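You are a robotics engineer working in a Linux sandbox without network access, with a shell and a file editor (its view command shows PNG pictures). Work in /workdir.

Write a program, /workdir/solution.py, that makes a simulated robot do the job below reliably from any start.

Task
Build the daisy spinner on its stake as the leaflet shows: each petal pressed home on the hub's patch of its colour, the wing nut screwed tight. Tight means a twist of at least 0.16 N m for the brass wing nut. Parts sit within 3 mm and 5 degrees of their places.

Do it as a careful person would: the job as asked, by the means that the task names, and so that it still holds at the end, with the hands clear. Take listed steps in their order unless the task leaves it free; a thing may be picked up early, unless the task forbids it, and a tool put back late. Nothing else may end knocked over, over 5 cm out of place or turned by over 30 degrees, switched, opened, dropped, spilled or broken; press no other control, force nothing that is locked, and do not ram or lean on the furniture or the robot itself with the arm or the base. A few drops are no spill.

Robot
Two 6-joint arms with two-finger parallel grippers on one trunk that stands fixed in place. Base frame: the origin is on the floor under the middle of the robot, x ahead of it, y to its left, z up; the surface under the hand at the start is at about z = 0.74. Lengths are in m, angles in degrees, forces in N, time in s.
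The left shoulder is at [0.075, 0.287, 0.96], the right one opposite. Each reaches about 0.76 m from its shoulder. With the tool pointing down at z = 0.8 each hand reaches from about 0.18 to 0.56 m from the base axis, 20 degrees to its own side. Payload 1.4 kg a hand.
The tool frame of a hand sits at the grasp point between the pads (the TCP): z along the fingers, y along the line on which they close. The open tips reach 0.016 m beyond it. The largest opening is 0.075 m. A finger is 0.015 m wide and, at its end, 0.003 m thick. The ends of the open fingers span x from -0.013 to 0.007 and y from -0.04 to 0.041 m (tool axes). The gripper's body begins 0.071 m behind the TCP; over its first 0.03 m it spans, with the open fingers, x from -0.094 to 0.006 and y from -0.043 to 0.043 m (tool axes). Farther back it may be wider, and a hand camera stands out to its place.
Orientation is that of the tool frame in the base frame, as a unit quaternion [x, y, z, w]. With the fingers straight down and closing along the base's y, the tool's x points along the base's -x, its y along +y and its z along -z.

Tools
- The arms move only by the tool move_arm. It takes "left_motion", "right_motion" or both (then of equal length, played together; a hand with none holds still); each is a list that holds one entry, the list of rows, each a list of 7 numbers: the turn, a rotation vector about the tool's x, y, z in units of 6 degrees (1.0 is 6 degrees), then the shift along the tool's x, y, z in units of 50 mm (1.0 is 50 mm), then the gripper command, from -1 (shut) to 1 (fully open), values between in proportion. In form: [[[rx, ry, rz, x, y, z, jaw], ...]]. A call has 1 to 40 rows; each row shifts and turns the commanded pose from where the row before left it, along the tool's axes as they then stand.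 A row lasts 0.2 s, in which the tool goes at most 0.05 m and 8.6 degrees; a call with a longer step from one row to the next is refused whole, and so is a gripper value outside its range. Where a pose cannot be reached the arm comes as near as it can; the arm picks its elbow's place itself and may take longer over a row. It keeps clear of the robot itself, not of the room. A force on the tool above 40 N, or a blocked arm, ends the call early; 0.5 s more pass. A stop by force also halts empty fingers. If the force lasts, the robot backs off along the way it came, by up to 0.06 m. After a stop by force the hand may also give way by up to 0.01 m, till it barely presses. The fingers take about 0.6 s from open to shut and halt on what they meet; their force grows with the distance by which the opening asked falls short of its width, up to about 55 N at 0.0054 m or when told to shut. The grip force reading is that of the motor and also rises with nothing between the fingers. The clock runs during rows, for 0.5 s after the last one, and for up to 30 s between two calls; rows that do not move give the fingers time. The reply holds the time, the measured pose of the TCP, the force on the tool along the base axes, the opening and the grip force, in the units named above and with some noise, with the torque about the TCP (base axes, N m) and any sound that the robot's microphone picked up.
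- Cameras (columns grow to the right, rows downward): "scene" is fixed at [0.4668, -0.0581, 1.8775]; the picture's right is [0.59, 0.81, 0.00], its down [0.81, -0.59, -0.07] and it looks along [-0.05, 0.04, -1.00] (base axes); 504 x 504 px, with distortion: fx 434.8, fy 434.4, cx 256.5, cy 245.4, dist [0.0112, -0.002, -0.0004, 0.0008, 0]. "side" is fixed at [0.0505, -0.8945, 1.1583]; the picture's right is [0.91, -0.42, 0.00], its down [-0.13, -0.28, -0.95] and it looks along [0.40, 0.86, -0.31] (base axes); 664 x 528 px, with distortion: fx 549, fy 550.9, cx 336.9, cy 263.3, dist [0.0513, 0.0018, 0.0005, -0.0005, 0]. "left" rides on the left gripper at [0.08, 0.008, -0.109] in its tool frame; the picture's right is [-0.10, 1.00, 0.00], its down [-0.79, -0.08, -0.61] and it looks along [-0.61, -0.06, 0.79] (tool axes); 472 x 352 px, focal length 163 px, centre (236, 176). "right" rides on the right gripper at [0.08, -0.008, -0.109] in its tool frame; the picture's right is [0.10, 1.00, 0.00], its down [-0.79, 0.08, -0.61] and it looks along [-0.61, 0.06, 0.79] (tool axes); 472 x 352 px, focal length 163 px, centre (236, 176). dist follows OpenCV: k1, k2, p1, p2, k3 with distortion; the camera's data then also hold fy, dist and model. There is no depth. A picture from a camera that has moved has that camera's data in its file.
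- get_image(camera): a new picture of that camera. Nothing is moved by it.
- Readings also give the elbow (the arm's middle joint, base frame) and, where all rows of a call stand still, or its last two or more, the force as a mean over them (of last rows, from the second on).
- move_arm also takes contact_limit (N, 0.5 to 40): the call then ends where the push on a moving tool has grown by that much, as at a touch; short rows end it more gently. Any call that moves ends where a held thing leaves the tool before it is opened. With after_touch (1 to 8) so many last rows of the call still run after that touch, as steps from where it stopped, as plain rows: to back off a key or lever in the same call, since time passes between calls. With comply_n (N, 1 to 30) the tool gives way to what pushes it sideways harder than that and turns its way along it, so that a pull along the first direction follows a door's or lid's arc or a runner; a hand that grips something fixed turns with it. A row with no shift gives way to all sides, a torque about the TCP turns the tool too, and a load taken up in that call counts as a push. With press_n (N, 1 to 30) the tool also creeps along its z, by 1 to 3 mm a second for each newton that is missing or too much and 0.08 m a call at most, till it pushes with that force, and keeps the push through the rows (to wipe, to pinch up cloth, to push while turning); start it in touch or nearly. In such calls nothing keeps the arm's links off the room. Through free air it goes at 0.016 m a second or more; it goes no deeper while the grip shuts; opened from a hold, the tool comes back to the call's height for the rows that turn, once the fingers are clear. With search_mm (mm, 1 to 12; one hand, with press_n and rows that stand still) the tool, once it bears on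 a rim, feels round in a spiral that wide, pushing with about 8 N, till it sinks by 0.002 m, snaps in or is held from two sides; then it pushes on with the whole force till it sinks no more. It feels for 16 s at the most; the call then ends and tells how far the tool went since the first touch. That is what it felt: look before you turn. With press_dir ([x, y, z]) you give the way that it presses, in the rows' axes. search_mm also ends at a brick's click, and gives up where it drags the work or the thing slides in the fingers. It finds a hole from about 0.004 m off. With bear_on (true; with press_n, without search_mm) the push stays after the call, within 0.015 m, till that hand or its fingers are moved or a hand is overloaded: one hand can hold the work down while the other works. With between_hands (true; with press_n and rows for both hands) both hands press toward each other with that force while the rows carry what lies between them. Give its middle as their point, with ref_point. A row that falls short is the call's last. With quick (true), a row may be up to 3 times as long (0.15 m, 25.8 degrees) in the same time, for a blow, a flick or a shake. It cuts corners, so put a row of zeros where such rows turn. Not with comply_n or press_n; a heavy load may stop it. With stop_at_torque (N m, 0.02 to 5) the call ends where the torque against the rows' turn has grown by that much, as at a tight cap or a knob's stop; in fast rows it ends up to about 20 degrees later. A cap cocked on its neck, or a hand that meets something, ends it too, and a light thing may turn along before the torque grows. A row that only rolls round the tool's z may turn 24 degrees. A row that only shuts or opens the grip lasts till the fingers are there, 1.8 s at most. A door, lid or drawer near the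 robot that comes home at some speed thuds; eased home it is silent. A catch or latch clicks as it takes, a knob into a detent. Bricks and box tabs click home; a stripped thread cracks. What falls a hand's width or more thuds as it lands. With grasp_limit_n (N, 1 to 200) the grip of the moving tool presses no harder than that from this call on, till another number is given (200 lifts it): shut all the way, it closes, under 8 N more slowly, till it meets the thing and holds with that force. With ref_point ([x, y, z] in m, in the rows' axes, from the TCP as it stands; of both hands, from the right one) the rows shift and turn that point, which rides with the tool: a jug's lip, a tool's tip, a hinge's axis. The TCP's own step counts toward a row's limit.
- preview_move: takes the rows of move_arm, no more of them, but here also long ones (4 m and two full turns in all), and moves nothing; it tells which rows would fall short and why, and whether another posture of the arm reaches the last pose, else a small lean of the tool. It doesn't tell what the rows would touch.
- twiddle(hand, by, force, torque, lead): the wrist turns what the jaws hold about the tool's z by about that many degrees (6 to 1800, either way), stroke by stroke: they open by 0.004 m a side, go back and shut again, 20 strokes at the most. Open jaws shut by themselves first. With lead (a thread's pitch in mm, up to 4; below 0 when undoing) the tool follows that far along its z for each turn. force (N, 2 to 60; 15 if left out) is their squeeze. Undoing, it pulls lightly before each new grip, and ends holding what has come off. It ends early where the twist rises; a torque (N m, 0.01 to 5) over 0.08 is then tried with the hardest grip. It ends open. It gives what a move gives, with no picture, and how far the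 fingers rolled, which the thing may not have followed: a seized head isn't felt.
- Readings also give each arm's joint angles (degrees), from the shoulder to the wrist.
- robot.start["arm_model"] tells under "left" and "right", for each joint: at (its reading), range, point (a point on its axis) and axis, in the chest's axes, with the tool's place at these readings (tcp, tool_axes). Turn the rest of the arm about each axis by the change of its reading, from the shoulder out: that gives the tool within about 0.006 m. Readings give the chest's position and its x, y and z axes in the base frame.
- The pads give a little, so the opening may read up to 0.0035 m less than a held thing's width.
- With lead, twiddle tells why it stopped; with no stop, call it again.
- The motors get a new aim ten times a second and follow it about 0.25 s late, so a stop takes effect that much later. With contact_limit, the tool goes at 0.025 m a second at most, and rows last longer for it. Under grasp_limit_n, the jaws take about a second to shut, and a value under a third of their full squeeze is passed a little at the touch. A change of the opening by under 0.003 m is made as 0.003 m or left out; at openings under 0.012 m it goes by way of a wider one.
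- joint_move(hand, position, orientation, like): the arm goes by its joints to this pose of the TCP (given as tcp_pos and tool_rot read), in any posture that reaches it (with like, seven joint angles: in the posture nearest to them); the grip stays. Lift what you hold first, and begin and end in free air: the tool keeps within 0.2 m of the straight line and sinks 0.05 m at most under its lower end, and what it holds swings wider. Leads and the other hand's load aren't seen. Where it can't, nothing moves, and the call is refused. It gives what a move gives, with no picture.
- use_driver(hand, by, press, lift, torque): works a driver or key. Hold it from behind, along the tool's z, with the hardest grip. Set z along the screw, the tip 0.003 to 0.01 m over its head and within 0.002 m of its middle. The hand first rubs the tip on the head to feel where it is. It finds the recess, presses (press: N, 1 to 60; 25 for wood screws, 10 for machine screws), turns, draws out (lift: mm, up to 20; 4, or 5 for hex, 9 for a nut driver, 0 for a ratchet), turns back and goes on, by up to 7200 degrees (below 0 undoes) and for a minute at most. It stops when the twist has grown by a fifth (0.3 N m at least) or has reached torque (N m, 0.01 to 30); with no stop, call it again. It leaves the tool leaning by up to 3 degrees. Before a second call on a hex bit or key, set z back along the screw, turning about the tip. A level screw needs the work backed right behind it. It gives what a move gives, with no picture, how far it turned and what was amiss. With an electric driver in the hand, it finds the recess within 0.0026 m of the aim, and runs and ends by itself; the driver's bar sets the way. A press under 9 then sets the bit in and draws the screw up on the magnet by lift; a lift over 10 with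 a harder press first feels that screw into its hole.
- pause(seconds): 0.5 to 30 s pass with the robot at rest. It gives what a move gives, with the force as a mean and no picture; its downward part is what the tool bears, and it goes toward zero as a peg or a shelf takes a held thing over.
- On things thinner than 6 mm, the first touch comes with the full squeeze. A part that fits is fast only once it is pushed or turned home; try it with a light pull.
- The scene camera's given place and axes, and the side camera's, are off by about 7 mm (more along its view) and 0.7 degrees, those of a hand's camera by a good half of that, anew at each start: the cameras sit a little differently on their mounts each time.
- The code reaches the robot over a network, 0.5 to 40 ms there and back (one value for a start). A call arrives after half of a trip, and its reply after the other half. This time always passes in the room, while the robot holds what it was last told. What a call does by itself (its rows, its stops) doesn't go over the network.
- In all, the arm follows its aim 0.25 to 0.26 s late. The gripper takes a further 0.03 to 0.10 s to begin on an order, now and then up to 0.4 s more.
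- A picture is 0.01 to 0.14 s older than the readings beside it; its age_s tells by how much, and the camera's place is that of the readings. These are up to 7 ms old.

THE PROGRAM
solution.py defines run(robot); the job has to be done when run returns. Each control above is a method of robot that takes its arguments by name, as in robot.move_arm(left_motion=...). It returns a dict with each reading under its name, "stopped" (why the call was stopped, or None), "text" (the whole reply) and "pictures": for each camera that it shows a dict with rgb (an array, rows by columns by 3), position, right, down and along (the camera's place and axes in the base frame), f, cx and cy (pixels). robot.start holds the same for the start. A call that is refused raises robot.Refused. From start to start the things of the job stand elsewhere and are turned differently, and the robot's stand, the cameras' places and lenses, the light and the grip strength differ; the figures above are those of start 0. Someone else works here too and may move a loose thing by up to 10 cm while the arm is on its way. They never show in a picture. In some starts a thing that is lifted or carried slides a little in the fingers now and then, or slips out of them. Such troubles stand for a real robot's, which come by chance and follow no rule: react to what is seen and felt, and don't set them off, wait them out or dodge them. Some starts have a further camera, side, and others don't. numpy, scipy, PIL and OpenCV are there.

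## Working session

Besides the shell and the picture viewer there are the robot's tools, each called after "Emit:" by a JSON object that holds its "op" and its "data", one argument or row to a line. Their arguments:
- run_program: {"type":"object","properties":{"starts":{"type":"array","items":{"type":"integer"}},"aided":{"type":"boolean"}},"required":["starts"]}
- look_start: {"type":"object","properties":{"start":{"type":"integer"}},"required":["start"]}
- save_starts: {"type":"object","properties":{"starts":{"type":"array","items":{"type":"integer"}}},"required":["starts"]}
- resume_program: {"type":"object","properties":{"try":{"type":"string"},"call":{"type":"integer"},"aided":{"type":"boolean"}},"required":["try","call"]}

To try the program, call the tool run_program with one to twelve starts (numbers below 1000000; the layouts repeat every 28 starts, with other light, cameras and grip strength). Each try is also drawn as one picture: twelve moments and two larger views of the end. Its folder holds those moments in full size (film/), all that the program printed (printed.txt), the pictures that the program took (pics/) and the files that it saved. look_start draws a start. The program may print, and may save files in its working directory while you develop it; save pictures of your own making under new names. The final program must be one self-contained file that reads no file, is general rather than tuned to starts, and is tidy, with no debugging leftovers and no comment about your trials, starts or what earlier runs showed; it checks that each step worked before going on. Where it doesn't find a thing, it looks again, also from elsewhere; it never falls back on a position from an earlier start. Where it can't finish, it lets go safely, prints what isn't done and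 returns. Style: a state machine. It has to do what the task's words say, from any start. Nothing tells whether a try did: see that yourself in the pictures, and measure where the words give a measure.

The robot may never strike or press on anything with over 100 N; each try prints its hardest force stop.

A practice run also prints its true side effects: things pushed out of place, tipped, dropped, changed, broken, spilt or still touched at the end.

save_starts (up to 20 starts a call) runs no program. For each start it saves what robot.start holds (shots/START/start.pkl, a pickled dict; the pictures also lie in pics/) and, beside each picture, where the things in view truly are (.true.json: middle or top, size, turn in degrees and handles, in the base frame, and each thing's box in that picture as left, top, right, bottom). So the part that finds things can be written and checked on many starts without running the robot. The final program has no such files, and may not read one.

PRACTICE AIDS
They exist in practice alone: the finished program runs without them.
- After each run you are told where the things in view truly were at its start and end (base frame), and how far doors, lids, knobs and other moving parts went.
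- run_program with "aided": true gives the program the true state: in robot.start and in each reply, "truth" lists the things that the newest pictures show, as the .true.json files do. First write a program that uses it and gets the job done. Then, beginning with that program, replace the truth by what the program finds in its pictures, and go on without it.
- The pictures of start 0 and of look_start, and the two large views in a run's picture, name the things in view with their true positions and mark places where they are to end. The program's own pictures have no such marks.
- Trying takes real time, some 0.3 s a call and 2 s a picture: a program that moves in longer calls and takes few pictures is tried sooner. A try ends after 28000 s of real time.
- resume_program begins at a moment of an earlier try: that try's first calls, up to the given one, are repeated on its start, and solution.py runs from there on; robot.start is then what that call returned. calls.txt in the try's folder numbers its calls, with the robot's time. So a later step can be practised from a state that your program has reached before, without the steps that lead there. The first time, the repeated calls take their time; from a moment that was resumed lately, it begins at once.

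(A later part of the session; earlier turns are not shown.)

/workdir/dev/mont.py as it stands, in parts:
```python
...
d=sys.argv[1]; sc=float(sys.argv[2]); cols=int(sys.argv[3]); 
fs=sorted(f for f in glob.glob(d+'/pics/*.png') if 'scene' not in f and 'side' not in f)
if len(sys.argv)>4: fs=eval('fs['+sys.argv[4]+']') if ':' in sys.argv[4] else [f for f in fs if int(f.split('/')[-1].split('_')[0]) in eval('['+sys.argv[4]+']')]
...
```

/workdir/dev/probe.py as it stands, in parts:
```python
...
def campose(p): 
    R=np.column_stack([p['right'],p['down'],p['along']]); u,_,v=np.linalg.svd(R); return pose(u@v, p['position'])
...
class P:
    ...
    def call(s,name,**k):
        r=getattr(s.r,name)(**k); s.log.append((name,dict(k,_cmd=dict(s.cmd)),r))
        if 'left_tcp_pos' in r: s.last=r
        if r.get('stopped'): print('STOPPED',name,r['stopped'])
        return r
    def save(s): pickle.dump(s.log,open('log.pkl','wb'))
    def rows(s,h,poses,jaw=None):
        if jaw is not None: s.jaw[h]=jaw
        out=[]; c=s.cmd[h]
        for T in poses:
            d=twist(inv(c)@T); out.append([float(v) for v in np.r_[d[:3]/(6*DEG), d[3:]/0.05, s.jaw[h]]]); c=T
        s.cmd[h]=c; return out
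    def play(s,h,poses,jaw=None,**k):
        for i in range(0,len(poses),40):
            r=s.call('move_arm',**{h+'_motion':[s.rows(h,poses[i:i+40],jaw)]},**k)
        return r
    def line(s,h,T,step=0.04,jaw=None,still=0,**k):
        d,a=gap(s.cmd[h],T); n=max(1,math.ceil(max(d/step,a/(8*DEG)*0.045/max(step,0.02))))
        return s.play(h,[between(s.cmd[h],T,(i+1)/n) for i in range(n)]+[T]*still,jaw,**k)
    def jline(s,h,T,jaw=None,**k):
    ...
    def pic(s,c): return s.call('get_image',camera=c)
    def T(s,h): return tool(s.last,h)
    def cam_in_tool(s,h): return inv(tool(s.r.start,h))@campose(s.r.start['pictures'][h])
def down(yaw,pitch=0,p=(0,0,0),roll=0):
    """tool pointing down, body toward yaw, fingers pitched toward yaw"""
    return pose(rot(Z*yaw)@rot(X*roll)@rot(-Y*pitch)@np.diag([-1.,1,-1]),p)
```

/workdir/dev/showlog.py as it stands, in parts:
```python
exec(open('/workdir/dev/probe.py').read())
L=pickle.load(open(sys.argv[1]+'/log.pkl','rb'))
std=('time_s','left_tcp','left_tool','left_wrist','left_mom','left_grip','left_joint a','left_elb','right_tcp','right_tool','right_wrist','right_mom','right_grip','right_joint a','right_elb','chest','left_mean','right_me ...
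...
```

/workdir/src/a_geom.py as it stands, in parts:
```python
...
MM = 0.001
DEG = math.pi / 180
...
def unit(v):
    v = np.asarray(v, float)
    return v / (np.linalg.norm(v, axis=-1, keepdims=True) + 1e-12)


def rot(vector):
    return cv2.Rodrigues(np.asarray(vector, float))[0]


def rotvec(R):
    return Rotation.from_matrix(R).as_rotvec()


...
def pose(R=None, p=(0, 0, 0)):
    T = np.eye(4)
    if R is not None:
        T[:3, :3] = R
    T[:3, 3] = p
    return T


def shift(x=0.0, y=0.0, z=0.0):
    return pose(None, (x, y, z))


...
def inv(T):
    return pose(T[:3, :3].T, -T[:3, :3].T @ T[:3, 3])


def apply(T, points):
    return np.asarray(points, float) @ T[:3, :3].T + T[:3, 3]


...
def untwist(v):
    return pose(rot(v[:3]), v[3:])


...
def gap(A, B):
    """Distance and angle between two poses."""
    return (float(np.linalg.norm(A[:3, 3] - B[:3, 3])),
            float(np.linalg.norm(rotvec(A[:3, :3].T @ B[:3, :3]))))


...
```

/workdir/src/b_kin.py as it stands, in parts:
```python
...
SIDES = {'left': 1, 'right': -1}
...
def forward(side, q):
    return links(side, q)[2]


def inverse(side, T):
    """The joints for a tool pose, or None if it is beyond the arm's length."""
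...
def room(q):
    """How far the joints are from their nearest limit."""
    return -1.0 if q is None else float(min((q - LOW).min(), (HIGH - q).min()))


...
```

View /workdir/view/a.png

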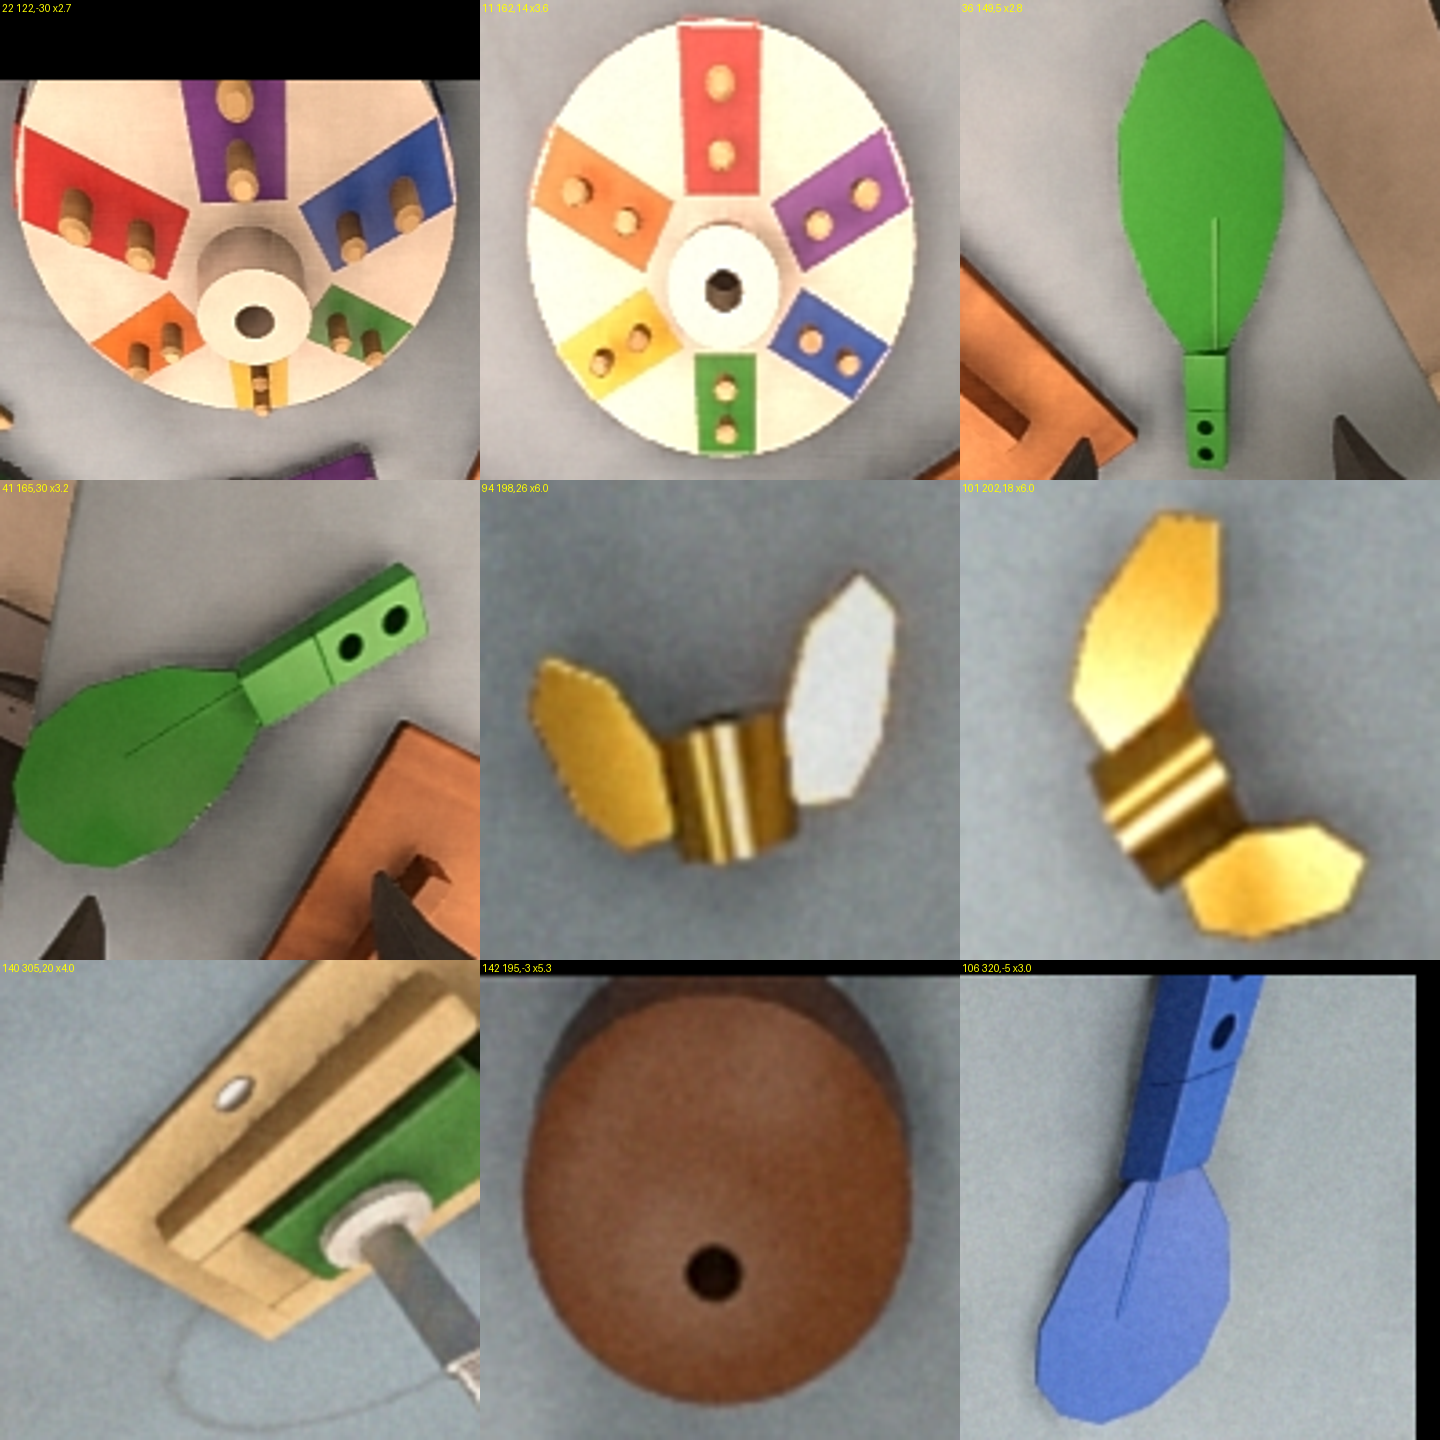

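```bash
cd /workdir; cat > dev/fit0.py <<'EOF'
"""dev: generic gradient edge fitter for shape calibration"""
exec(open('/workdir/dev/probe.py').read())
from scipy.optimize import least_squares
from PIL import Image, ImageDraw
def ring(r,z,n=24,c=(0,0),ph=0):
    a=np.arange(n)*2*np.pi/n+ph; return np.column_stack([c[0]+r*np.cos(a),c[1]+r*np.sin(a),np.full(n,z)])
def rect(x0,x1,y0,y1,z): return np.array([[x0,y0,z],[x1,y0,z],[x1,y1,z],[x0,y1,z]],float)
class M:
    def __init__(s,counts=None): s.planes=[]; s.E=[]; s.counts=counts
    def loft(s,A,B,tag='',edges=True):
        c=np.vstack([A,B]).mean(0); n=len(A)
        def out(nv,p): nv=unit(nv); return nv*np.sign(np.sum(nv*(p-c),-1,keepdims=True))
        def capn(Q): return out(np.cross(Q-Q.mean(0),np.roll(Q,-1,0)-Q.mean(0)).sum(0),Q.mean(0))
        A2,B2=np.roll(A,-1,0),np.roll(B,-1,0)
        S=out(np.cross(B2-A,B-A2),(A+B+A2+B2)/4); na,nb=capn(A),capn(B)
        N=np.vstack([S,na,nb]); s.planes.append(np.column_stack([N,(N@np.vstack([A,B]).T).max(1)]))
        if edges:
          for i in range(n):
            s.E+=[(A[i],A2[i],S[i],na,tag),(B[i],B2[i],S[i],nb,tag),(A[i],B[i],S[i],S[i-1],tag)]
    def box(s,x0,x1,y0,y1,z0,z1,tag=''): s.loft(rect(x0,x1,y0,y1,z0),rect(x0,x1,y0,y1,z1),tag)
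    def cyl(s,r0,r1,z0,z1,n=24,c=(0,0),tag=''): s.loft(ring(r0,z0,n,c),ring(r1,z1,n,c),tag)
    def mark(s,Q,nv,tag='',closed=True):
        for i in range(len(Q)-(0 if closed else 1)): s.E.append((Q[i],Q[(i+1)%len(Q)],np.array(nv,float),np.array(nv,float),'m'+tag))
    def done(s,sp=1.5):
        if s.counts is None: s.counts=[max(1,round(np.linalg.norm(e[1]-e[0])/sp)) for e in s.E]
        idx=np.repeat(np.arange(len(s.E)),s.counts); t=np.concatenate([(np.arange(k)+.5)/k for k in s.counts])[:,None]
        a,b,s.n1,s.n2=[np.array([e[j] for e in s.E])[idx] for j in range(4)]
        s.P=(a+(b-a)*t)*MM; s.D=unit(b-a); s.tag=np.array([e[4] for e in s.E])[idx]
        s.painted=np.char.startswith(s.tag,'m'); s.sharp=np.sum(s.n1*s.n2,1)<0.6
        s.start=np.cumsum([0]+[len(p) for p in s.planes])[:-1]; s.pl=np.vstack(s.planes)*[1,1,1,MM]
        return s
    def hidden(s,eye,P,eps=0.0004):
        d=P-eye; L=np.linalg.norm(d,axis=1); d=d/L[:,None]
        den=d@s.pl[:,:3].T; num=s.pl[:,3]-0.00005-s.pl[:,:3]@eye
        t=num/np.where(abs(den)<1e-9,1e-9,den)
        tin=np.maximum.reduceat(np.where(den<0,t,-1),s.start,axis=1); tout=np.minimum.reduceat(np.where(den>=0,t,9),s.start,axis=1)
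        return ((tin<tout)&(tin<L[:,None]-eps)).any(1)
    def visible(s,T):
        eye=inv(T)[:3,3]; v=unit(eye-s.P); f1=np.sum(v*s.n1,1); f2=np.sum(v*s.n2,1)
        k=((f1>0)!=(f2>0))|((f1>0.15)&(f2>0.15)&(s.sharp|s.painted)); k=np.flatnonzero(k)
        return k[~s.hidden(eye,s.P[k])]
F,CX,CY=163.2,235.5,175.5
def proj(Pc): return np.column_stack([F*Pc[:,0]/Pc[:,2]+CX,F*Pc[:,1]/Pc[:,2]+CY])
def match(m,T,img,L=3,occ=None,thr=6):
    k=m.visible(T); Pc=apply(T,m.P[k]); k=k[Pc[:,2]>0.01]; Pc=apply(T,m.P[k]); uv=proj(Pc); t=unit(proj(Pc+1e-4*m.D[k]@T[:3,:3].T)-uv); n=t[:,::-1]*[1,-1]
    ok=(uv[:,0]>3)&(uv[:,0]<468)&(uv[:,1]>3)&(uv[:,1]<348)
    if occ is not None: ok&=~occ[np.clip(uv[:,1].round().astype(int),0,351),np.clip(uv[:,0].round().astype(int),0,471)]
    k,uv,t,n=k[ok],uv[ok],t[ok],n[ok]
    if len(k)==0: return k,uv,n,np.zeros(0)
    s=np.arange(-L-1,L+1.01,0.25); pr=0
    for o in (-0.7,0,0.7):
        Q=(uv[:,None]+s[None,:,None]*n[:,None]+o*t[:,None]).astype(np.float32); pr=pr+cv2.remap(img,Q[...,0],Q[...,1],cv2.INTER_CUBIC,borderMode=cv2.BORDER_REPLICATE)/3
    g=np.linalg.norm(ndimage.gaussian_filter1d(pr,2.0,axis=1,order=1),axis=2)*4
    pk=(g[:,1:-1]>=g[:,:-2])&(g[:,1:-1]>g[:,2:])&(abs(s[1:-1])<=L)
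    sc=np.where(pk&(g[:,1:-1]>thr),np.sqrt(g[:,1:-1])*np.exp(-0.5*(s[1:-1]/(0.5*L))**2),0); j=sc.argmax(1)+1; r=np.arange(len(k))
    a,b,c=g[r,j-1],g[r,j],g[r,j+1]; off=s[j]+0.25*0.5*(a-c)/(a-2*b+c-1e-9); ok=sc.max(1)>0
    return k[ok],(uv+off[:,None]*n)[ok],n[ok],np.minimum(1,b[ok]/30)
def resid(m,T,c): return np.sum((proj(apply(T,m.P[c[0]]))-c[1])*c[2],1)
def fitpose(m,T,img,Ls=(6,4,3,2,2,1.5),occ=None):
    for L in Ls:
        c=match(m,T,img,L,occ)
        x=least_squares(lambda x:resid(m,T@untwist(x*1e-3),c)*c[3],np.zeros(6),loss='cauchy',f_scale=L/5).x; T=T@untwist(x*1e-3)
    r=resid(m,T,c); return T,np.median(abs(r)),len(r)
def draw(m,T,rgb,size=480,half=None):
    k=m.visible(T); uv=proj(apply(T,m.P[k])); u2=np.clip(uv,0,[471,351]); c=(u2.max(0)+u2.min(0))/2; h=half or (u2.max(0)-u2.min(0)).max()/2+6; sc=size/2/h
    A=np.array([[sc,0,-(c[0]-h)*sc],[0,sc,-(c[1]-h)*sc]]); im=cv2.warpAffine(rgb,A,(size,size),flags=cv2.INTER_CUBIC)
    for p in uv@A[:,:2].T+A[:,2]:
        if abs(p).max()<5000: cv2.circle(im,(int(p[0]*16),int(p[1]*16)),16,(0,255,255),-1,cv2.LINE_AA,4)
    return im
def tile(ims,cols,f='view/a.png'):
    ims=ims+[ims[0]*0]*(-len(ims)%cols); Image.fromarray(np.vstack([np.hstack(ims[i:i+cols]) for i in range(0,len(ims),cols)])).save(f)
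def pics(run):
    import glob,json
    L=pickle.load(open(run+'/log.pkl','rb')); out=[]; last=L[0][2]
    fs=sorted(f for f in glob.glob(run+'/pics/*.png') if not f.split('/')[-1].startswith('000'))
    for n,k,r in L[1:]:
        if 'left_tcp_pos' in r: last=r
        for c,p in r['pictures'].items():
            out.append(dict(p,cam=c,reading=last,C=campose(p),img=p['rgb'].astype(np.float32),num=int(fs[len(out)].split('/')[-1].split('_')[0]),truth={t['name']:t for t in r.get('truth',[])}))
    return {p['num']:p for p in out}
def gripmask(p):
    g=(p['rgb'].max(2)<115)&(p['rgb'].max(2).astype(int)-p['rgb'].min(2)<32); g[:140]=0
    g=ndimage.binary_opening(g,iterations=1); l,_=ndimage.label(g); return ndimage.binary_dilation(l==l[340,236],iterations=3)
def bundle(build,par,views,free=None,Ls=(3,2,1.5,1.5,1.2),verbose=True):
    """views: list of [T,img,occ]; par: dict"""
    names=free or list(par)
    for L in Ls:
        m=build(par,None); cs=[match(m,v[0],v[1],L,v[2]) for v in views]
        dm=[]
        for n in names: dm.append(build({**par,n:par[n]+0.01},m.counts))
        for it in range(3):
            m=build(par,m.counts); dm=[build({**par,n:par[n]+0.01},m.counts) for n in names]
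            K=len(names); N=K+6*len(views); H=np.eye(N)*1e-3; H[:K,:K]+=np.eye(K)*0.05; g=np.zeros(N); rs=[]
            for i,(v,c) in enumerate(zip(views,cs)):
                r=resid(m,v[0],c); J=np.zeros((len(r),N)); rs.append(r)
                for a,d in enumerate(dm): J[:,a]=(resid(d,v[0],c)-r)/0.01
                for a in range(6): J[:,K+6*i+a]=(resid(m,v[0]@untwist(np.eye(6)[a]*1e-5),c)-r)/1e-2
                w=c[3]/(1+(r/(L/4))**2); H+=J.T@(J*w[:,None]); g+=J.T@(w*r)
            x=-np.linalg.solve(H,g)
            for a,n in enumerate(names): par[n]+=x[a]
            for i,v in enumerate(views): v[0]=v[0]@untwist(x[K+6*i:K+6*i+6]*1e-3)
    sd=np.sqrt(np.diag(np.linalg.inv(H)))*0.3
    if verbose: print(' '.join(f'{n}={par[n]:.2f}({sd[a]:.2f})' for a,n in enumerate(names))); print('med res',[round(float(np.median(abs(r))),2) for r in rs])
    return build(par,None)
EOF
cat > dev/calhub.py <<'EOF'
exec(open('/workdir/dev/fit0.py').read())
PP=pics('runs/005_start1')
par=dict(R=44,t=10,rb=10,h=24,rh=3.8,p1=24,p2=36,rp=2.5,hp=8,a0=16,a1=43,w=7.5)
def build(p,counts):
    m=M(counts); m.cyl(p['R'],p['R'],0,p['t'],64); m.cyl(p['rb'],p['rb'],p['t'],p['h'],32); m.mark(ring(p['rh'],p['h'],16),Z)
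    for k in range(6):
        R=rot(Z*k*60*DEG); m.mark(rect(p['a0'],p['a1'],-p['w'],p['w'],p['t'])@R.T,Z)
        for r in (p['p1'],p['p2']): m.cyl(p['rp'],p['rp'],p['t'],p['t']+p['hp'],12,(R@X*r)[:2])
    return m.done()
m=build(par,None); H=pose(rot(Z*-129*DEG),(0.305,0.17,0.74))
# clicks: boss top centre
views=[];ims=[]
for n in (4,7,11,17,22,26):
    p=PP[n]; T=inv(p['C'])@H; img=p['img']; occ=gripmask(p)
    hsv=cv2.cvtColor(p['rgb'],cv2.COLOR_RGB2HSV)
    best=None
    for dx in range(-12,13,4):
      for dy in range(-12,13,4):
        T2=pose(rot([dy/F,dx/F,0]))@T; c=match(m,T2,img,2,occ); s=c[3].sum()
        if best is None or s>best[0]: best=(s,T2)
    T,e,k=fitpose(m,best[1],img,occ=occ); views.append([T,img,occ]); print(n,e,k)
m=bundle(build,par,views,[k for k in par if k not in 'R'])
for n,v in zip((4,7,11,17,22,26),views):
    p=PP[n]; ims.append(draw(m,v[0],p['rgb'])); Ct=H@inv(v[0]); d=Ct@inv(p['C']); print(n,np.degrees(rotvec(d[:3,:3])).round(2),((Ct-p['C'])[:3,3]*1000).round(1))
tile(ims,3)
EOF
time python3 dev/calhub.py
```

```text
4 0.3909813073107954 809
7 0.43030131962040247 903
11 0.3693911545527073 822
17 0.3844692285831213 881
22 0.493906599208347 529
26 0.3312552583295832 823
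t=0.32(0.31) rb=12.02(0.02) h=12.39(0.32) rh=4.06(0.03) p1=23.43(0.02) p2=34.43(0.02) rp=2.44(0.01) hp=7.90(0.05) a0=16.53(0.02) a1=42.54(0.02) w=7.86(0.01)
med res [0.11, 0.12, 0.12, 0.12, 0.47, 0.12]
4 [ 1.9   2.52 -2.49] [  7.6   1.9 -10.8]
7 [ 1.82  2.47 -2.33] [  8.6   3.7 -11.7]
11 [ 1.11  2.56 -2.53] [  2.4   1.9 -15.1]
17 [ 3.19  1.34 -2.19] [  8.5  -1.8 -10. ]
22 [ 5.49 -0.54  3.79] [ -2.5  -7.6 -15.8]
26 [ 1.59  2.25 -2.42] [11.6  0.3 -9.8]
real	0m7.492s
user	0m11.681s
sys	0m0.994s
```

View /workdir/view/a.png

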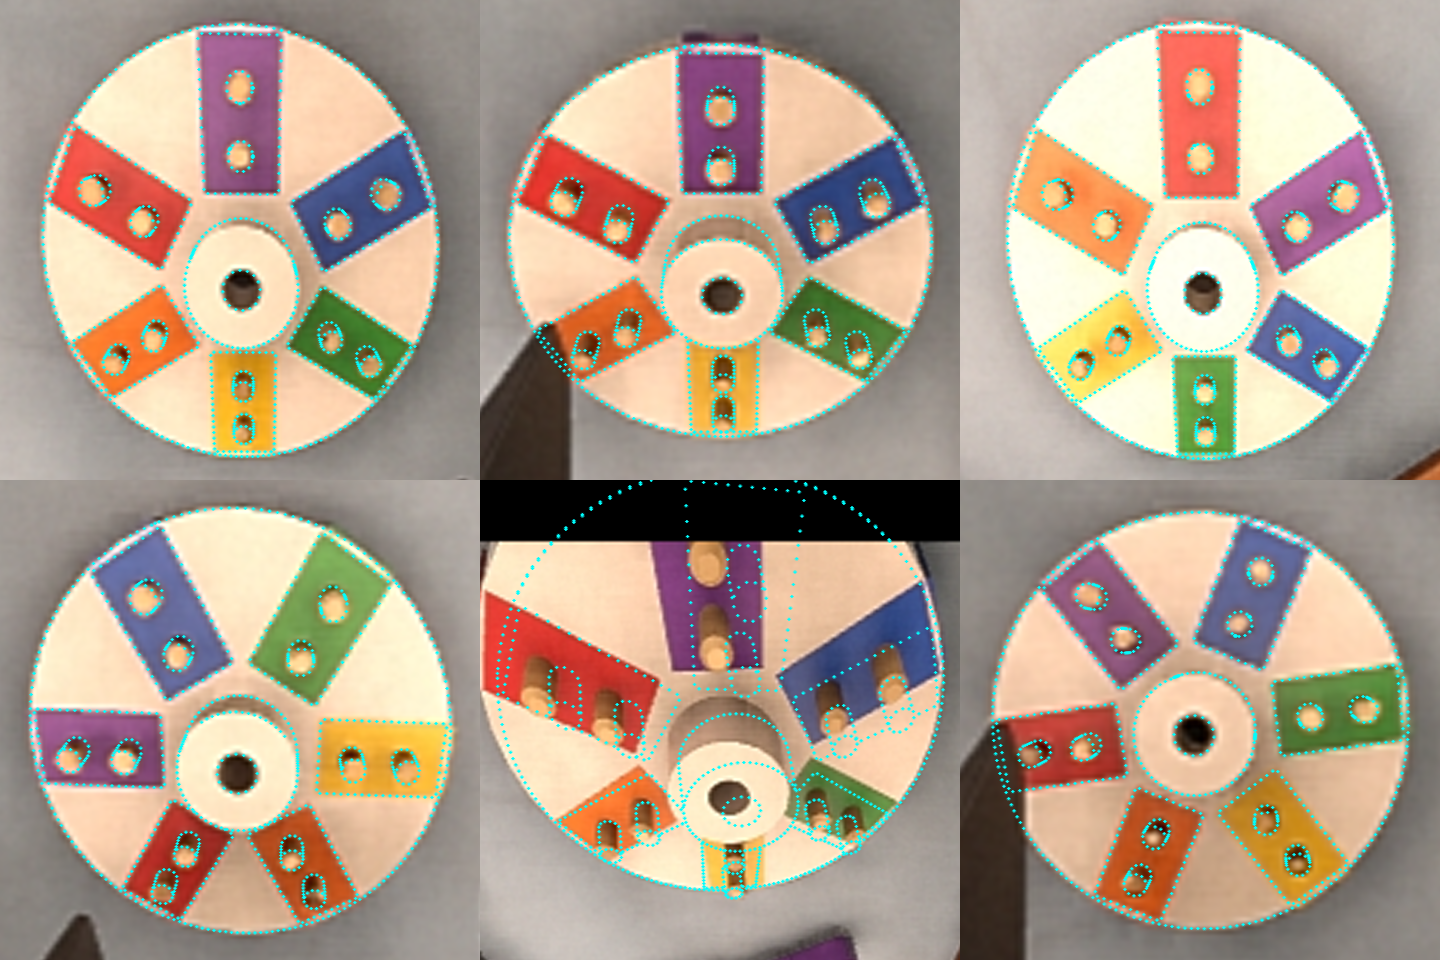

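```bash
cd /workdir; cat > dev/calpetal.py <<'EOF'
exec(open('/workdir/dev/fit0.py').read())
PP=pics('runs/005_start1')
par=dict(x0=-11.5,x1=12,x2=38,w=7,H=12,w2=7,H2=12,B2=0,rh=3,sep=5.5,tw=28,zc=6,th=1.2,b0=37,v0=7,b1=52,v1=17,b2=70,v2=23,b3=84,v3=23,b4=102,v4=14,b5=110,pit=0)
def build(p,counts):
    m=M(counts); m.box(p['x0'],p['x1'],-p['w'],p['w'],0,p['H']); m.box(p['x1'],p['x2'],-p['w2'],p['w2'],p['B2'],p['H2'])
    for s in (-1,1): m.mark(ring(p['rh'],p['H'],12,(s*p['sep'],0)),Z)
    o=[(p[f'b{i}'],p[f'v{i}']) for i in range(5)]; o=np.array(o+[(p['b5'],0)]+[(a,-b) for a,b in o[::-1]])
    R=rot(Y*p['pit']*DEG)@rot(X*p['tw']*DEG); c=np.array([38,0,0])
    A,B=[(np.column_stack([o,np.full(len(o),s*p['th'])])-c)@R.T+c+[0,0,p['zc']] for s in (-1,1)]; m.loft(A,B)
    return m.done()
OFF=dict(red=0,orange=60,yellow=120,green=180,blue=240,purple=300)
def colmask(p,uv):
    lab=cv2.cvtColor(p['rgb'],cv2.COLOR_RGB2LAB).astype(float); ab=lab[...,1:]-128; c=np.median(ab[uv[1]-2:uv[1]+3,uv[0]-2:uv[0]+3].reshape(-1,2),0)
    bg=np.median(ab[:150].reshape(-1,2),0); d=ab-bg; c=c-bg
    mk=(d@c/(c@c)>0.5)&(unit(d)@unit(c)>0.93); l,_=ndimage.label(mk); return ndimage.binary_fill_holes(l==l[uv[1],uv[0]])
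def sil(m,T):
    im=np.zeros((352,472),np.uint8); uv=proj(apply(T,m.P)); 
    for part in (m.P[:,0]<0.0381,m.P[:,0]>0.0381): cv2.fillConvexPoly(im,cv2.convexHull((uv[part]*16).astype(np.int32)),1,8,4)
    return im>0
V=[(31,'green',(200,80)),(36,'green',(234,70)),(41,'green',(205,120)),(11,'purple',(95,135)),(17,'purple',(355,150)),(126,'blue',(222,95)),(130,'blue',(240,105)),(121,'yellow',(127,85)),(101,'blue',(130,150)),(4,'blue',(68,205)),(94,'blue',(265,180))]
for sg in (1,-1):
  par['tw']=28*sg; m=build(par,None); views=[]; tot=0
  for n,col,uv in V:
    p=PP[n]; mk=colmask(p,uv); t=p['truth'][col+' petal']; best=None
    for roll in (13*sg*-1,):
        W=pose(rot(Z*(t['yaw']+OFF[col])*DEG)@rot(X*roll*DEG),t['centre'])@shift(-0.049,0,-0.006); T=inv(p['C'])@W
        for it in range(4):
            a=np.argwhere(sil(m,T)).mean(0); b=np.argwhere(mk).mean(0); T=shift((b[1]-a[1])/F*T[2,3],(b[0]-a[0])/F*T[2,3])@T
        from scipy.optimize import minimize
        def cost(x): s=sil(m,T@shift(0.05)@untwist(x*[.03,.03,.03,.003,.003,.003])@shift(-0.05)); return (s^mk).sum()/mk.sum()+0.001*x@x
        r=minimize(cost,np.zeros(6),method='Nelder-Mead',options=dict(initial_simplex=np.vstack([np.zeros(6),np.eye(6)*1.5]),maxfev=300)); T=T@shift(0.05)@untwist(r.x*[.03,.03,.03,.003,.003,.003])@shift(-0.05); tot+=r.fun
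    views.append([T,p['img'],gripmask(p)])
  print(sg,tot)
  if sg==1 or tot<bt: bt=tot; bv=views; bs=sg
views=bv; par['tw']=28*bs
m=bundle(build,par,views,[k for k in par if k not in ('sep','th','w2','H2','B2','x1','pit','b0')],Ls=(4,3,3,2,2,1.5))
m=bundle(build,par,views,[k for k in par if k not in ('sep','x1','b0')],Ls=(2,1.5,1.5,1.2))
pickle.dump((par,[v[0] for v in views]),open('dev/petal.pkl','wb'))
tile([draw(m,v[0],PP[n[0]]['rgb'],440) for n,v in zip(V,views)],4)
for (n,col,_),v in zip(V,views):
    W=PP[n]['C']@v[0]; print(n,col,Rotation.from_matrix(W[:3,:3]).as_euler('ZYX',degrees=True).round(1),W[:3,3])
EOF
time python3 dev/calpetal.py
```

```text
1 2.083447186096273
-1 2.9197898928079815
x0=-12.29(0.05) x2=37.83(0.13) w=7.10(0.02) H=12.07(0.05) rh=2.94(0.03) tw=27.09(0.16) zc=7.27(0.07) v0=9.86(0.06) b1=49.66(0.24) v1=17.49(0.10) b2=72.44(0.19) v2=24.25(0.05) b3=92.87(0.19) v3=22.81(0.06) b4=107.64(0.19) v4=13.44(0.09) b5=113.96(0.20)
med res [0.18, 0.13, 0.11, 0.21, 0.15, 0.12, 0.14, 0.28, 0.29, 0.11, 0.33]
x0=-12.26(0.06) x2=37.83(0.13) w=7.17(0.03) H=11.69(0.08) w2=7.12(0.03) H2=11.55(0.10) B2=0.21(0.11) rh=2.95(0.03) tw=26.94(0.15) zc=7.69(0.13) th=0.02(0.03) v0=9.81(0.07) b1=50.05(0.25) v1=17.73(0.10) b2=72.74(0.22) v2=24.43(0.07) b3=93.35(0.24) v3=22.98(0.08) b4=108.22(0.26) v4=13.50(0.09) b5=114.58(0.27) pit=0.17(0.14)
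med res [0.18, 0.14, 0.14, 0.11, 0.1, 0.14, 0.11, 0.2, 0.28, 0.11, 0.27]
31 green [-125.2    2.5  -11.3] [0.2543 0.39   0.7375]
36 green [-125.1    4.9  -12.6] [0.2545 0.396  0.7406]
41 green [-125.8    0.6  -10.5] [0.2527 0.385  0.7356]
11 purple [-65.4  -2.2 -18.9] [0.413  0.1892 0.744 ]
17 purple [-65.9  -3.8 -21.3] [0.4058 0.1812 0.7375]
126 blue [-38.    1.1 -13.1] [ 0.3375 -0.0277  0.7307]
130 blue [-37.7   1.4 -15.2] [ 0.3385 -0.0241  0.7286]
121 yellow [ 39.5   1.6 -13.1] [ 0.2245 -0.3253  0.738 ]
101 blue [-36.3   3.5  -8.9] [ 0.3478 -0.0275  0.7287]
4 blue [-35.6  -2.4 -12. ] [ 0.3566 -0.0365  0.7448]
94 blue [-21.8   7.   -1.4] [ 0.3575 -0.0384  0.7115]
real	0m5.158s
user	0m6.617s
sys	0m0.200s
```

View /workdir/view/a.png

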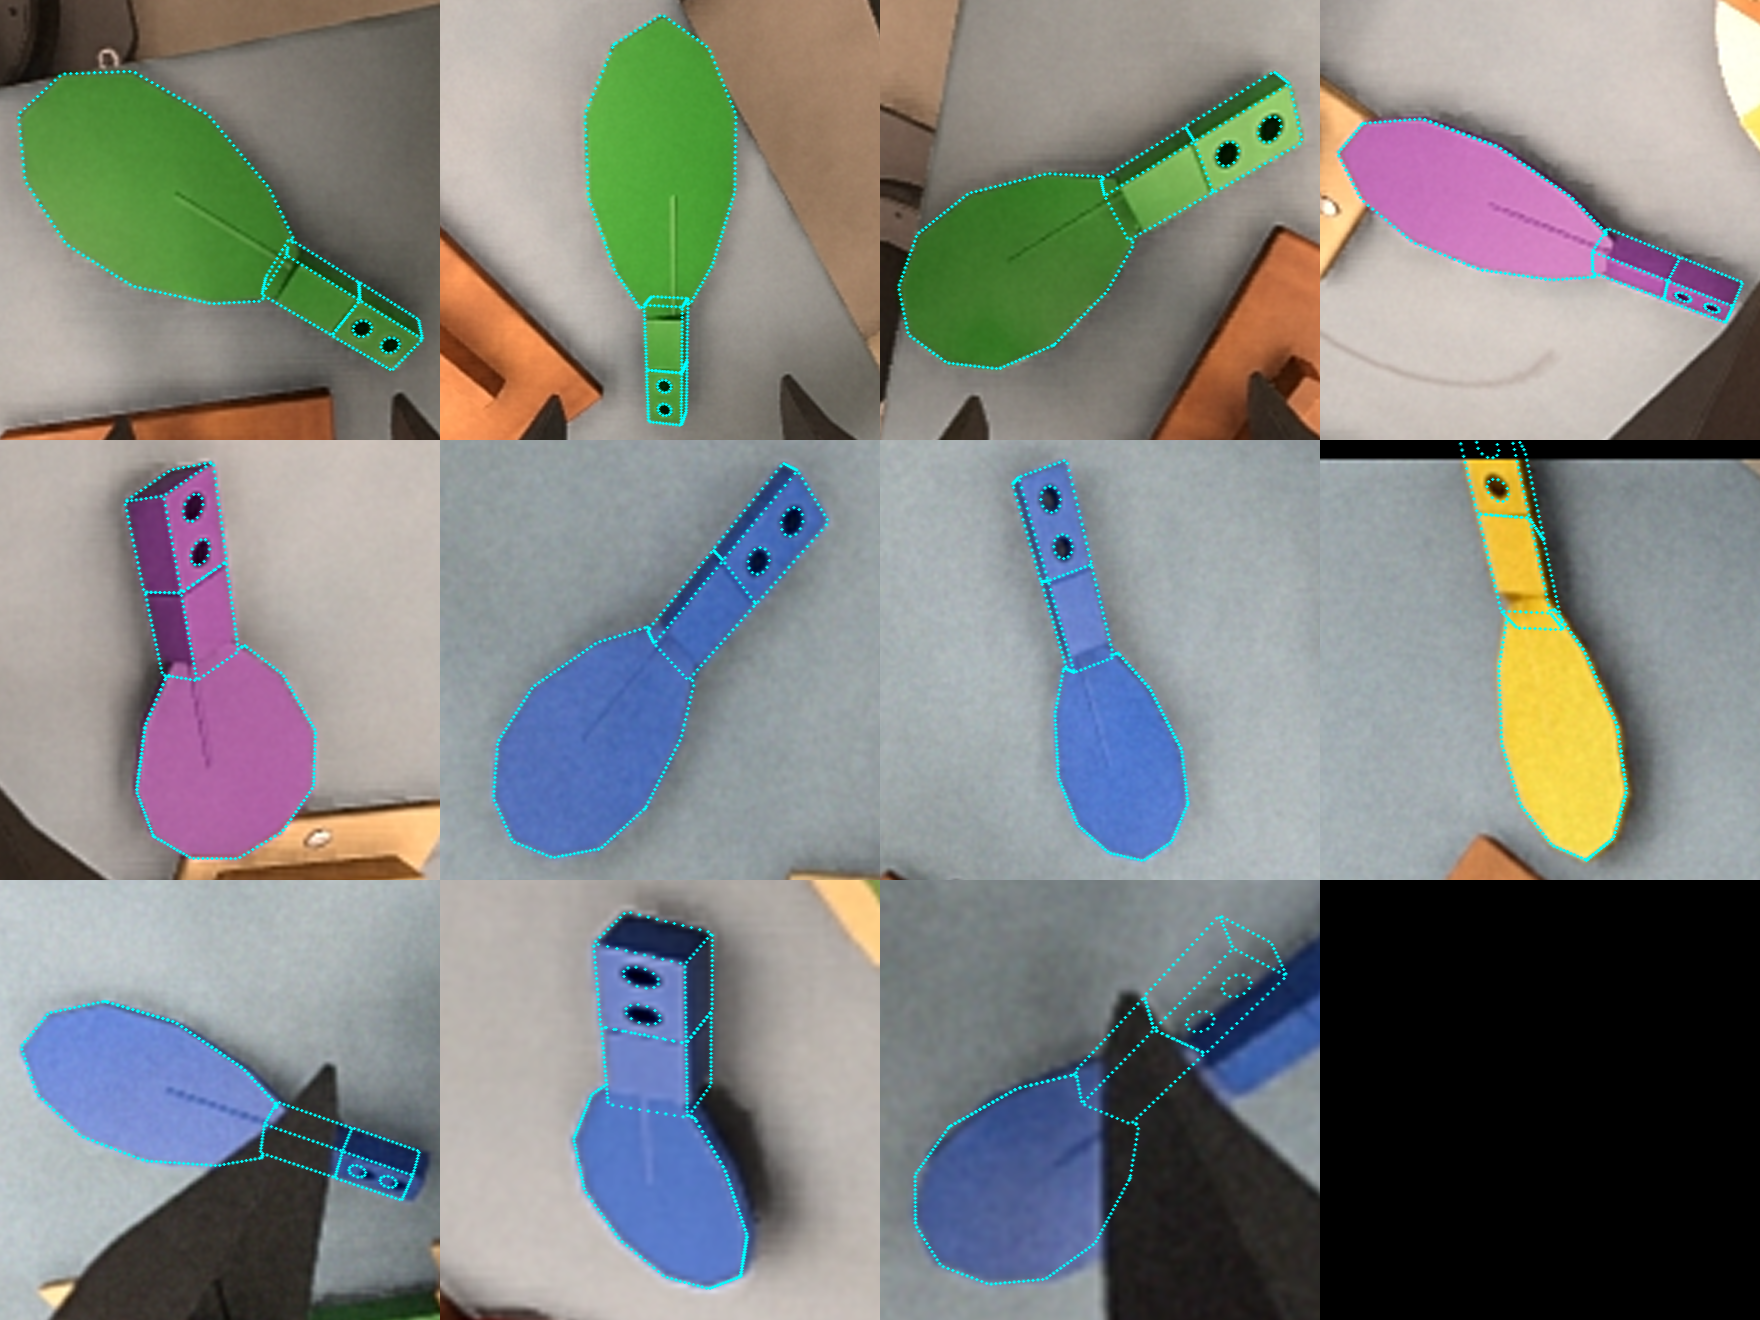

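```bash
cd /workdir; cat >> dev/probe.py <<'EOF'
TC={'left':untwist(np.array([-0.49652,-0.54729,1.60164,0.08005,0.00788,-0.10922])),'right':untwist(np.array([-0.53354,-0.48369,1.41554,0.08018,-0.00783,-0.10872]))}
def jpath(h,A,B):
    q0=inverse(h,A); q1=inverse(h,B); n=1
    while True:
        Ts=[forward(h,q0+(q1-q0)*i/n) for i in range(n+1)]
        g=np.array([gap(a,b) for a,b in zip(Ts,Ts[1:])]).max(0)
        if g[0]<0.048 and g[1]<8.4*DEG: return Ts[1:]
        n+=1
def feasible(p,h,Ts):
    c=p.cmd[h]; j=p.jaw[h]; rows=p.rows(h,Ts); p.cmd[h]=c
    if len(rows)>40: return False
    r=p.r.preview_move(**{h+'_motion':[rows]}); return 'fall short' not in r['text']
EOF
cat > solution.py <<'EOF'
exec(open('/workdir/dev/probe.py').read())
def run(robot):
    p=P(robot); rng=np.random.default_rng(1)
    tr={t['name']:t for t in robot.start['truth']}
    hub=np.array(tr['spinner hub']['centre']); st=tr['spinner stake']
    axle=np.array(st['centre'])+rot(Z*st['yaw']*DEG)@[0,0.115,0.01]
    for h in SIDES: p.jline(h,down(SIDES[h]*30*DEG,0,(0.28,SIDES[h]*0.42,0.95)))
    p.pic('scene'); p.pic('side')
    for h,sg in SIDES.items():
        n=0
        while n<36:
            tgt=hub if n<24 else axle
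            R=down(rng.uniform(-180,180)*DEG,rng.uniform(-25,45)*DEG,(0,0,0),rng.uniform(-25,25)*DEG)
            d=rng.uniform(0.13,0.26) if n<24 else rng.uniform(0.10,0.16)
            pc=unit([rng.uniform(-0.6,0.6),rng.uniform(-0.7,-0.3),1])*d
            T=R.copy(); T[:3,3]=tgt-apply(R@TC[h],pc)
            if room(inverse(h,T))<0.05: continue
            Ts=jpath(h,p.cmd[h],T)
            pts=np.array([[0,0.04,0.016],[0,-0.04,0.016],[-0.094,0.05,-0.07],[-0.094,-0.05,-0.07],[0.1,0,-0.109],[0,0.08,-0.07],[0,-0.08,-0.07]])
            W=np.vstack([apply(t,pts) for t in Ts])
            near=np.linalg.norm(W[:,:2]-axle[:2],axis=1)<0.07
            if W[:,2].min()<0.805 or (near.any() and W[near,2].min()<0.865) or W[:,0].max()>0.6: continue
            if not feasible(p,h,Ts): continue
            p.play(h,Ts+[T]); p.pic(h); n+=1
            if n%6==0:
                q=inverse(h,T)
                for s in (1,-1):
                    Ts=[forward(h,q+s*2*DEG*np.array([1,-1,1,1,1,1]))]*2+[forward(h,q+s*1*DEG*np.array([1,-1,1,1,1,1])),T,T]
                    if feasible(p,h,Ts): p.play(h,Ts); p.pic(h)
        p.line(h,shift(z=0.05)@p.cmd[h]) if feasible(p,h,[shift(z=0.05)@p.cmd[h]]) else 0
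        p.jline(h,down(sg*30*DEG,0,(0.28,sg*0.42,0.95)))
    p.save()
EOF
```

```text
(no output)
```

Emit:
{"op": "run_program", "data": {
  "starts": [3,6,34],
  "aided": true
}}

```text
start 3: the program ran to its end; ended at 360 s after 298 calls; force stops 0; side effects: none; picture: runs/006_start3/film.png
truly, at the start (base frame, m): spinner hub middle [0.441, 0.007, 0.752], turned -6.0 degrees; daisy centre middle [0.484, 0.207, 0.748], turned 176.0 degrees; red petal middle [0.422, -0.207, 0.768], turned -80.0 degrees; orange petal middle [0.29, 0.371, 0.748], turned 132.0 degrees; yellow petal middle [0.262, 0.017, 0.748], turned -173.0 degrees; green petal middle [0.589, 0.344, 0.748], turned -103.0 degrees; blue petal middle [0.257, -0.156, 0.748], turned -34.0 degrees; purple petal middle [0.361, 0.21, 0.748], turned 89.0 degrees; brass wing nut middle [0.215, 0.171, 0.748], turned 179.0 degrees; spinner stake middle [0.357, 0.1, 0.787], turned -90.0 degrees; right petal rack middle [0.478, -0.159, 0.754], turned -55.0 degrees; left petal rack middle [0.472, 0.346, 0.754], turned 85.0 degrees
truly, at the end (base frame, m): spinner hub middle [0.441, 0.007, 0.752], turned -6.0 degrees; daisy centre middle [0.484, 0.207, 0.748], turned 176.0 degrees; red petal middle [0.422, -0.207, 0.768], turned -80.0 degrees; orange petal middle [0.29, 0.371, 0.748], turned 132.0 degrees; yellow petal middle [0.262, 0.017, 0.748], turned -173.0 degrees; green petal middle [0.589, 0.344, 0.748], turned -103.0 degrees; blue petal middle [0.257, -0.156, 0.748], turned -34.0 degrees; purple petal middle [0.361, 0.21, 0.748], turned 89.0 degrees; brass wing nut middle [0.215, 0.171, 0.748], turned 179.0 degrees; left petal rack middle [0.472, 0.346, 0.754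], turned 85.0 degrees; right petal rack middle [0.478, -0.159, 0.754], turned -55.0 degrees; spinner stake middle [0.357, 0.1, 0.787], turned -90.0 degrees

start 6: the simulator could not run this start; take another

start 34: the simulator could not run this start; take another
```

```bash
ls /workdir/runs
```

```text
003_start1
004_start1
005_start1
006_start3
006_start34
006_start6
```

```bash
cd /workdir; ls -la runs/006_start3 runs/006_start6 runs/006_start34; tail -5 runs/006_start6/printed.txt; ls runs/006_start6/pics | wc -l; ls runs/006_start3/pics | wc -l; ls dev src
```

```text
runs/006_start3:
total 53048
drwxr-xr-x 4 agent agent     4096 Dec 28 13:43 .
drwxr-xr-x 8 agent agent     4096 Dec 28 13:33 ..
-rw-r--r-- 1 agent agent     6520 Jan  1  1970 calls.txt
drwxr-xr-x 2 agent agent     4096 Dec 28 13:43 film
-rw-r--r-- 1 agent agent  1108846 Jan  1  1970 film.png
-rw-r--r-- 1 agent agent 53172173 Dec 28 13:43 log.pkl
drwxr-xr-x 2 agent agent    12288 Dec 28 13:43 pics
-rw-r--r-- 1 agent agent        0 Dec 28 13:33 printed.txt
-rw-r--r-- 1 agent agent     1787 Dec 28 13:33 solution.py

runs/006_start34:
total 20
drwxr-xr-x 4 agent agent 4096 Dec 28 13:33 .
drwxr-xr-x 8 agent agent 4096 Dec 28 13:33 ..
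drwxr-xr-x 2 agent agent 4096 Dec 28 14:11 .link
drwxr-xr-x 2 agent agent 4096 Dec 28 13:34 pics
-rw-r--r-- 1 agent agent    0 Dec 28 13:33 printed.txt
-rw-r--r-- 1 agent agent 1787 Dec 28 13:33 solution.py

runs/006_start6:
total 20
drwxr-xr-x 4 agent agent 4096 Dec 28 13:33 .
drwxr-xr-x 8 agent agent 4096 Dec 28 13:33 ..
drwxr-xr-x 2 agent agent 4096 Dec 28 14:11 .link
drwxr-xr-x 2 agent agent 4096 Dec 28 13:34 pics
-rw-r--r-- 1 agent agent    0 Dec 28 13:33 printed.txt
-rw-r--r-- 1 agent agent 1787 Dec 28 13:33 solution.py
76
204
dev:
calhub.py
calpetal.py
crops.py
fit0.py
kin0.py
mont.py
petal.pkl
probe.py
showlog.py
t1.py

src:
a_geom.py
b_kin.py
```

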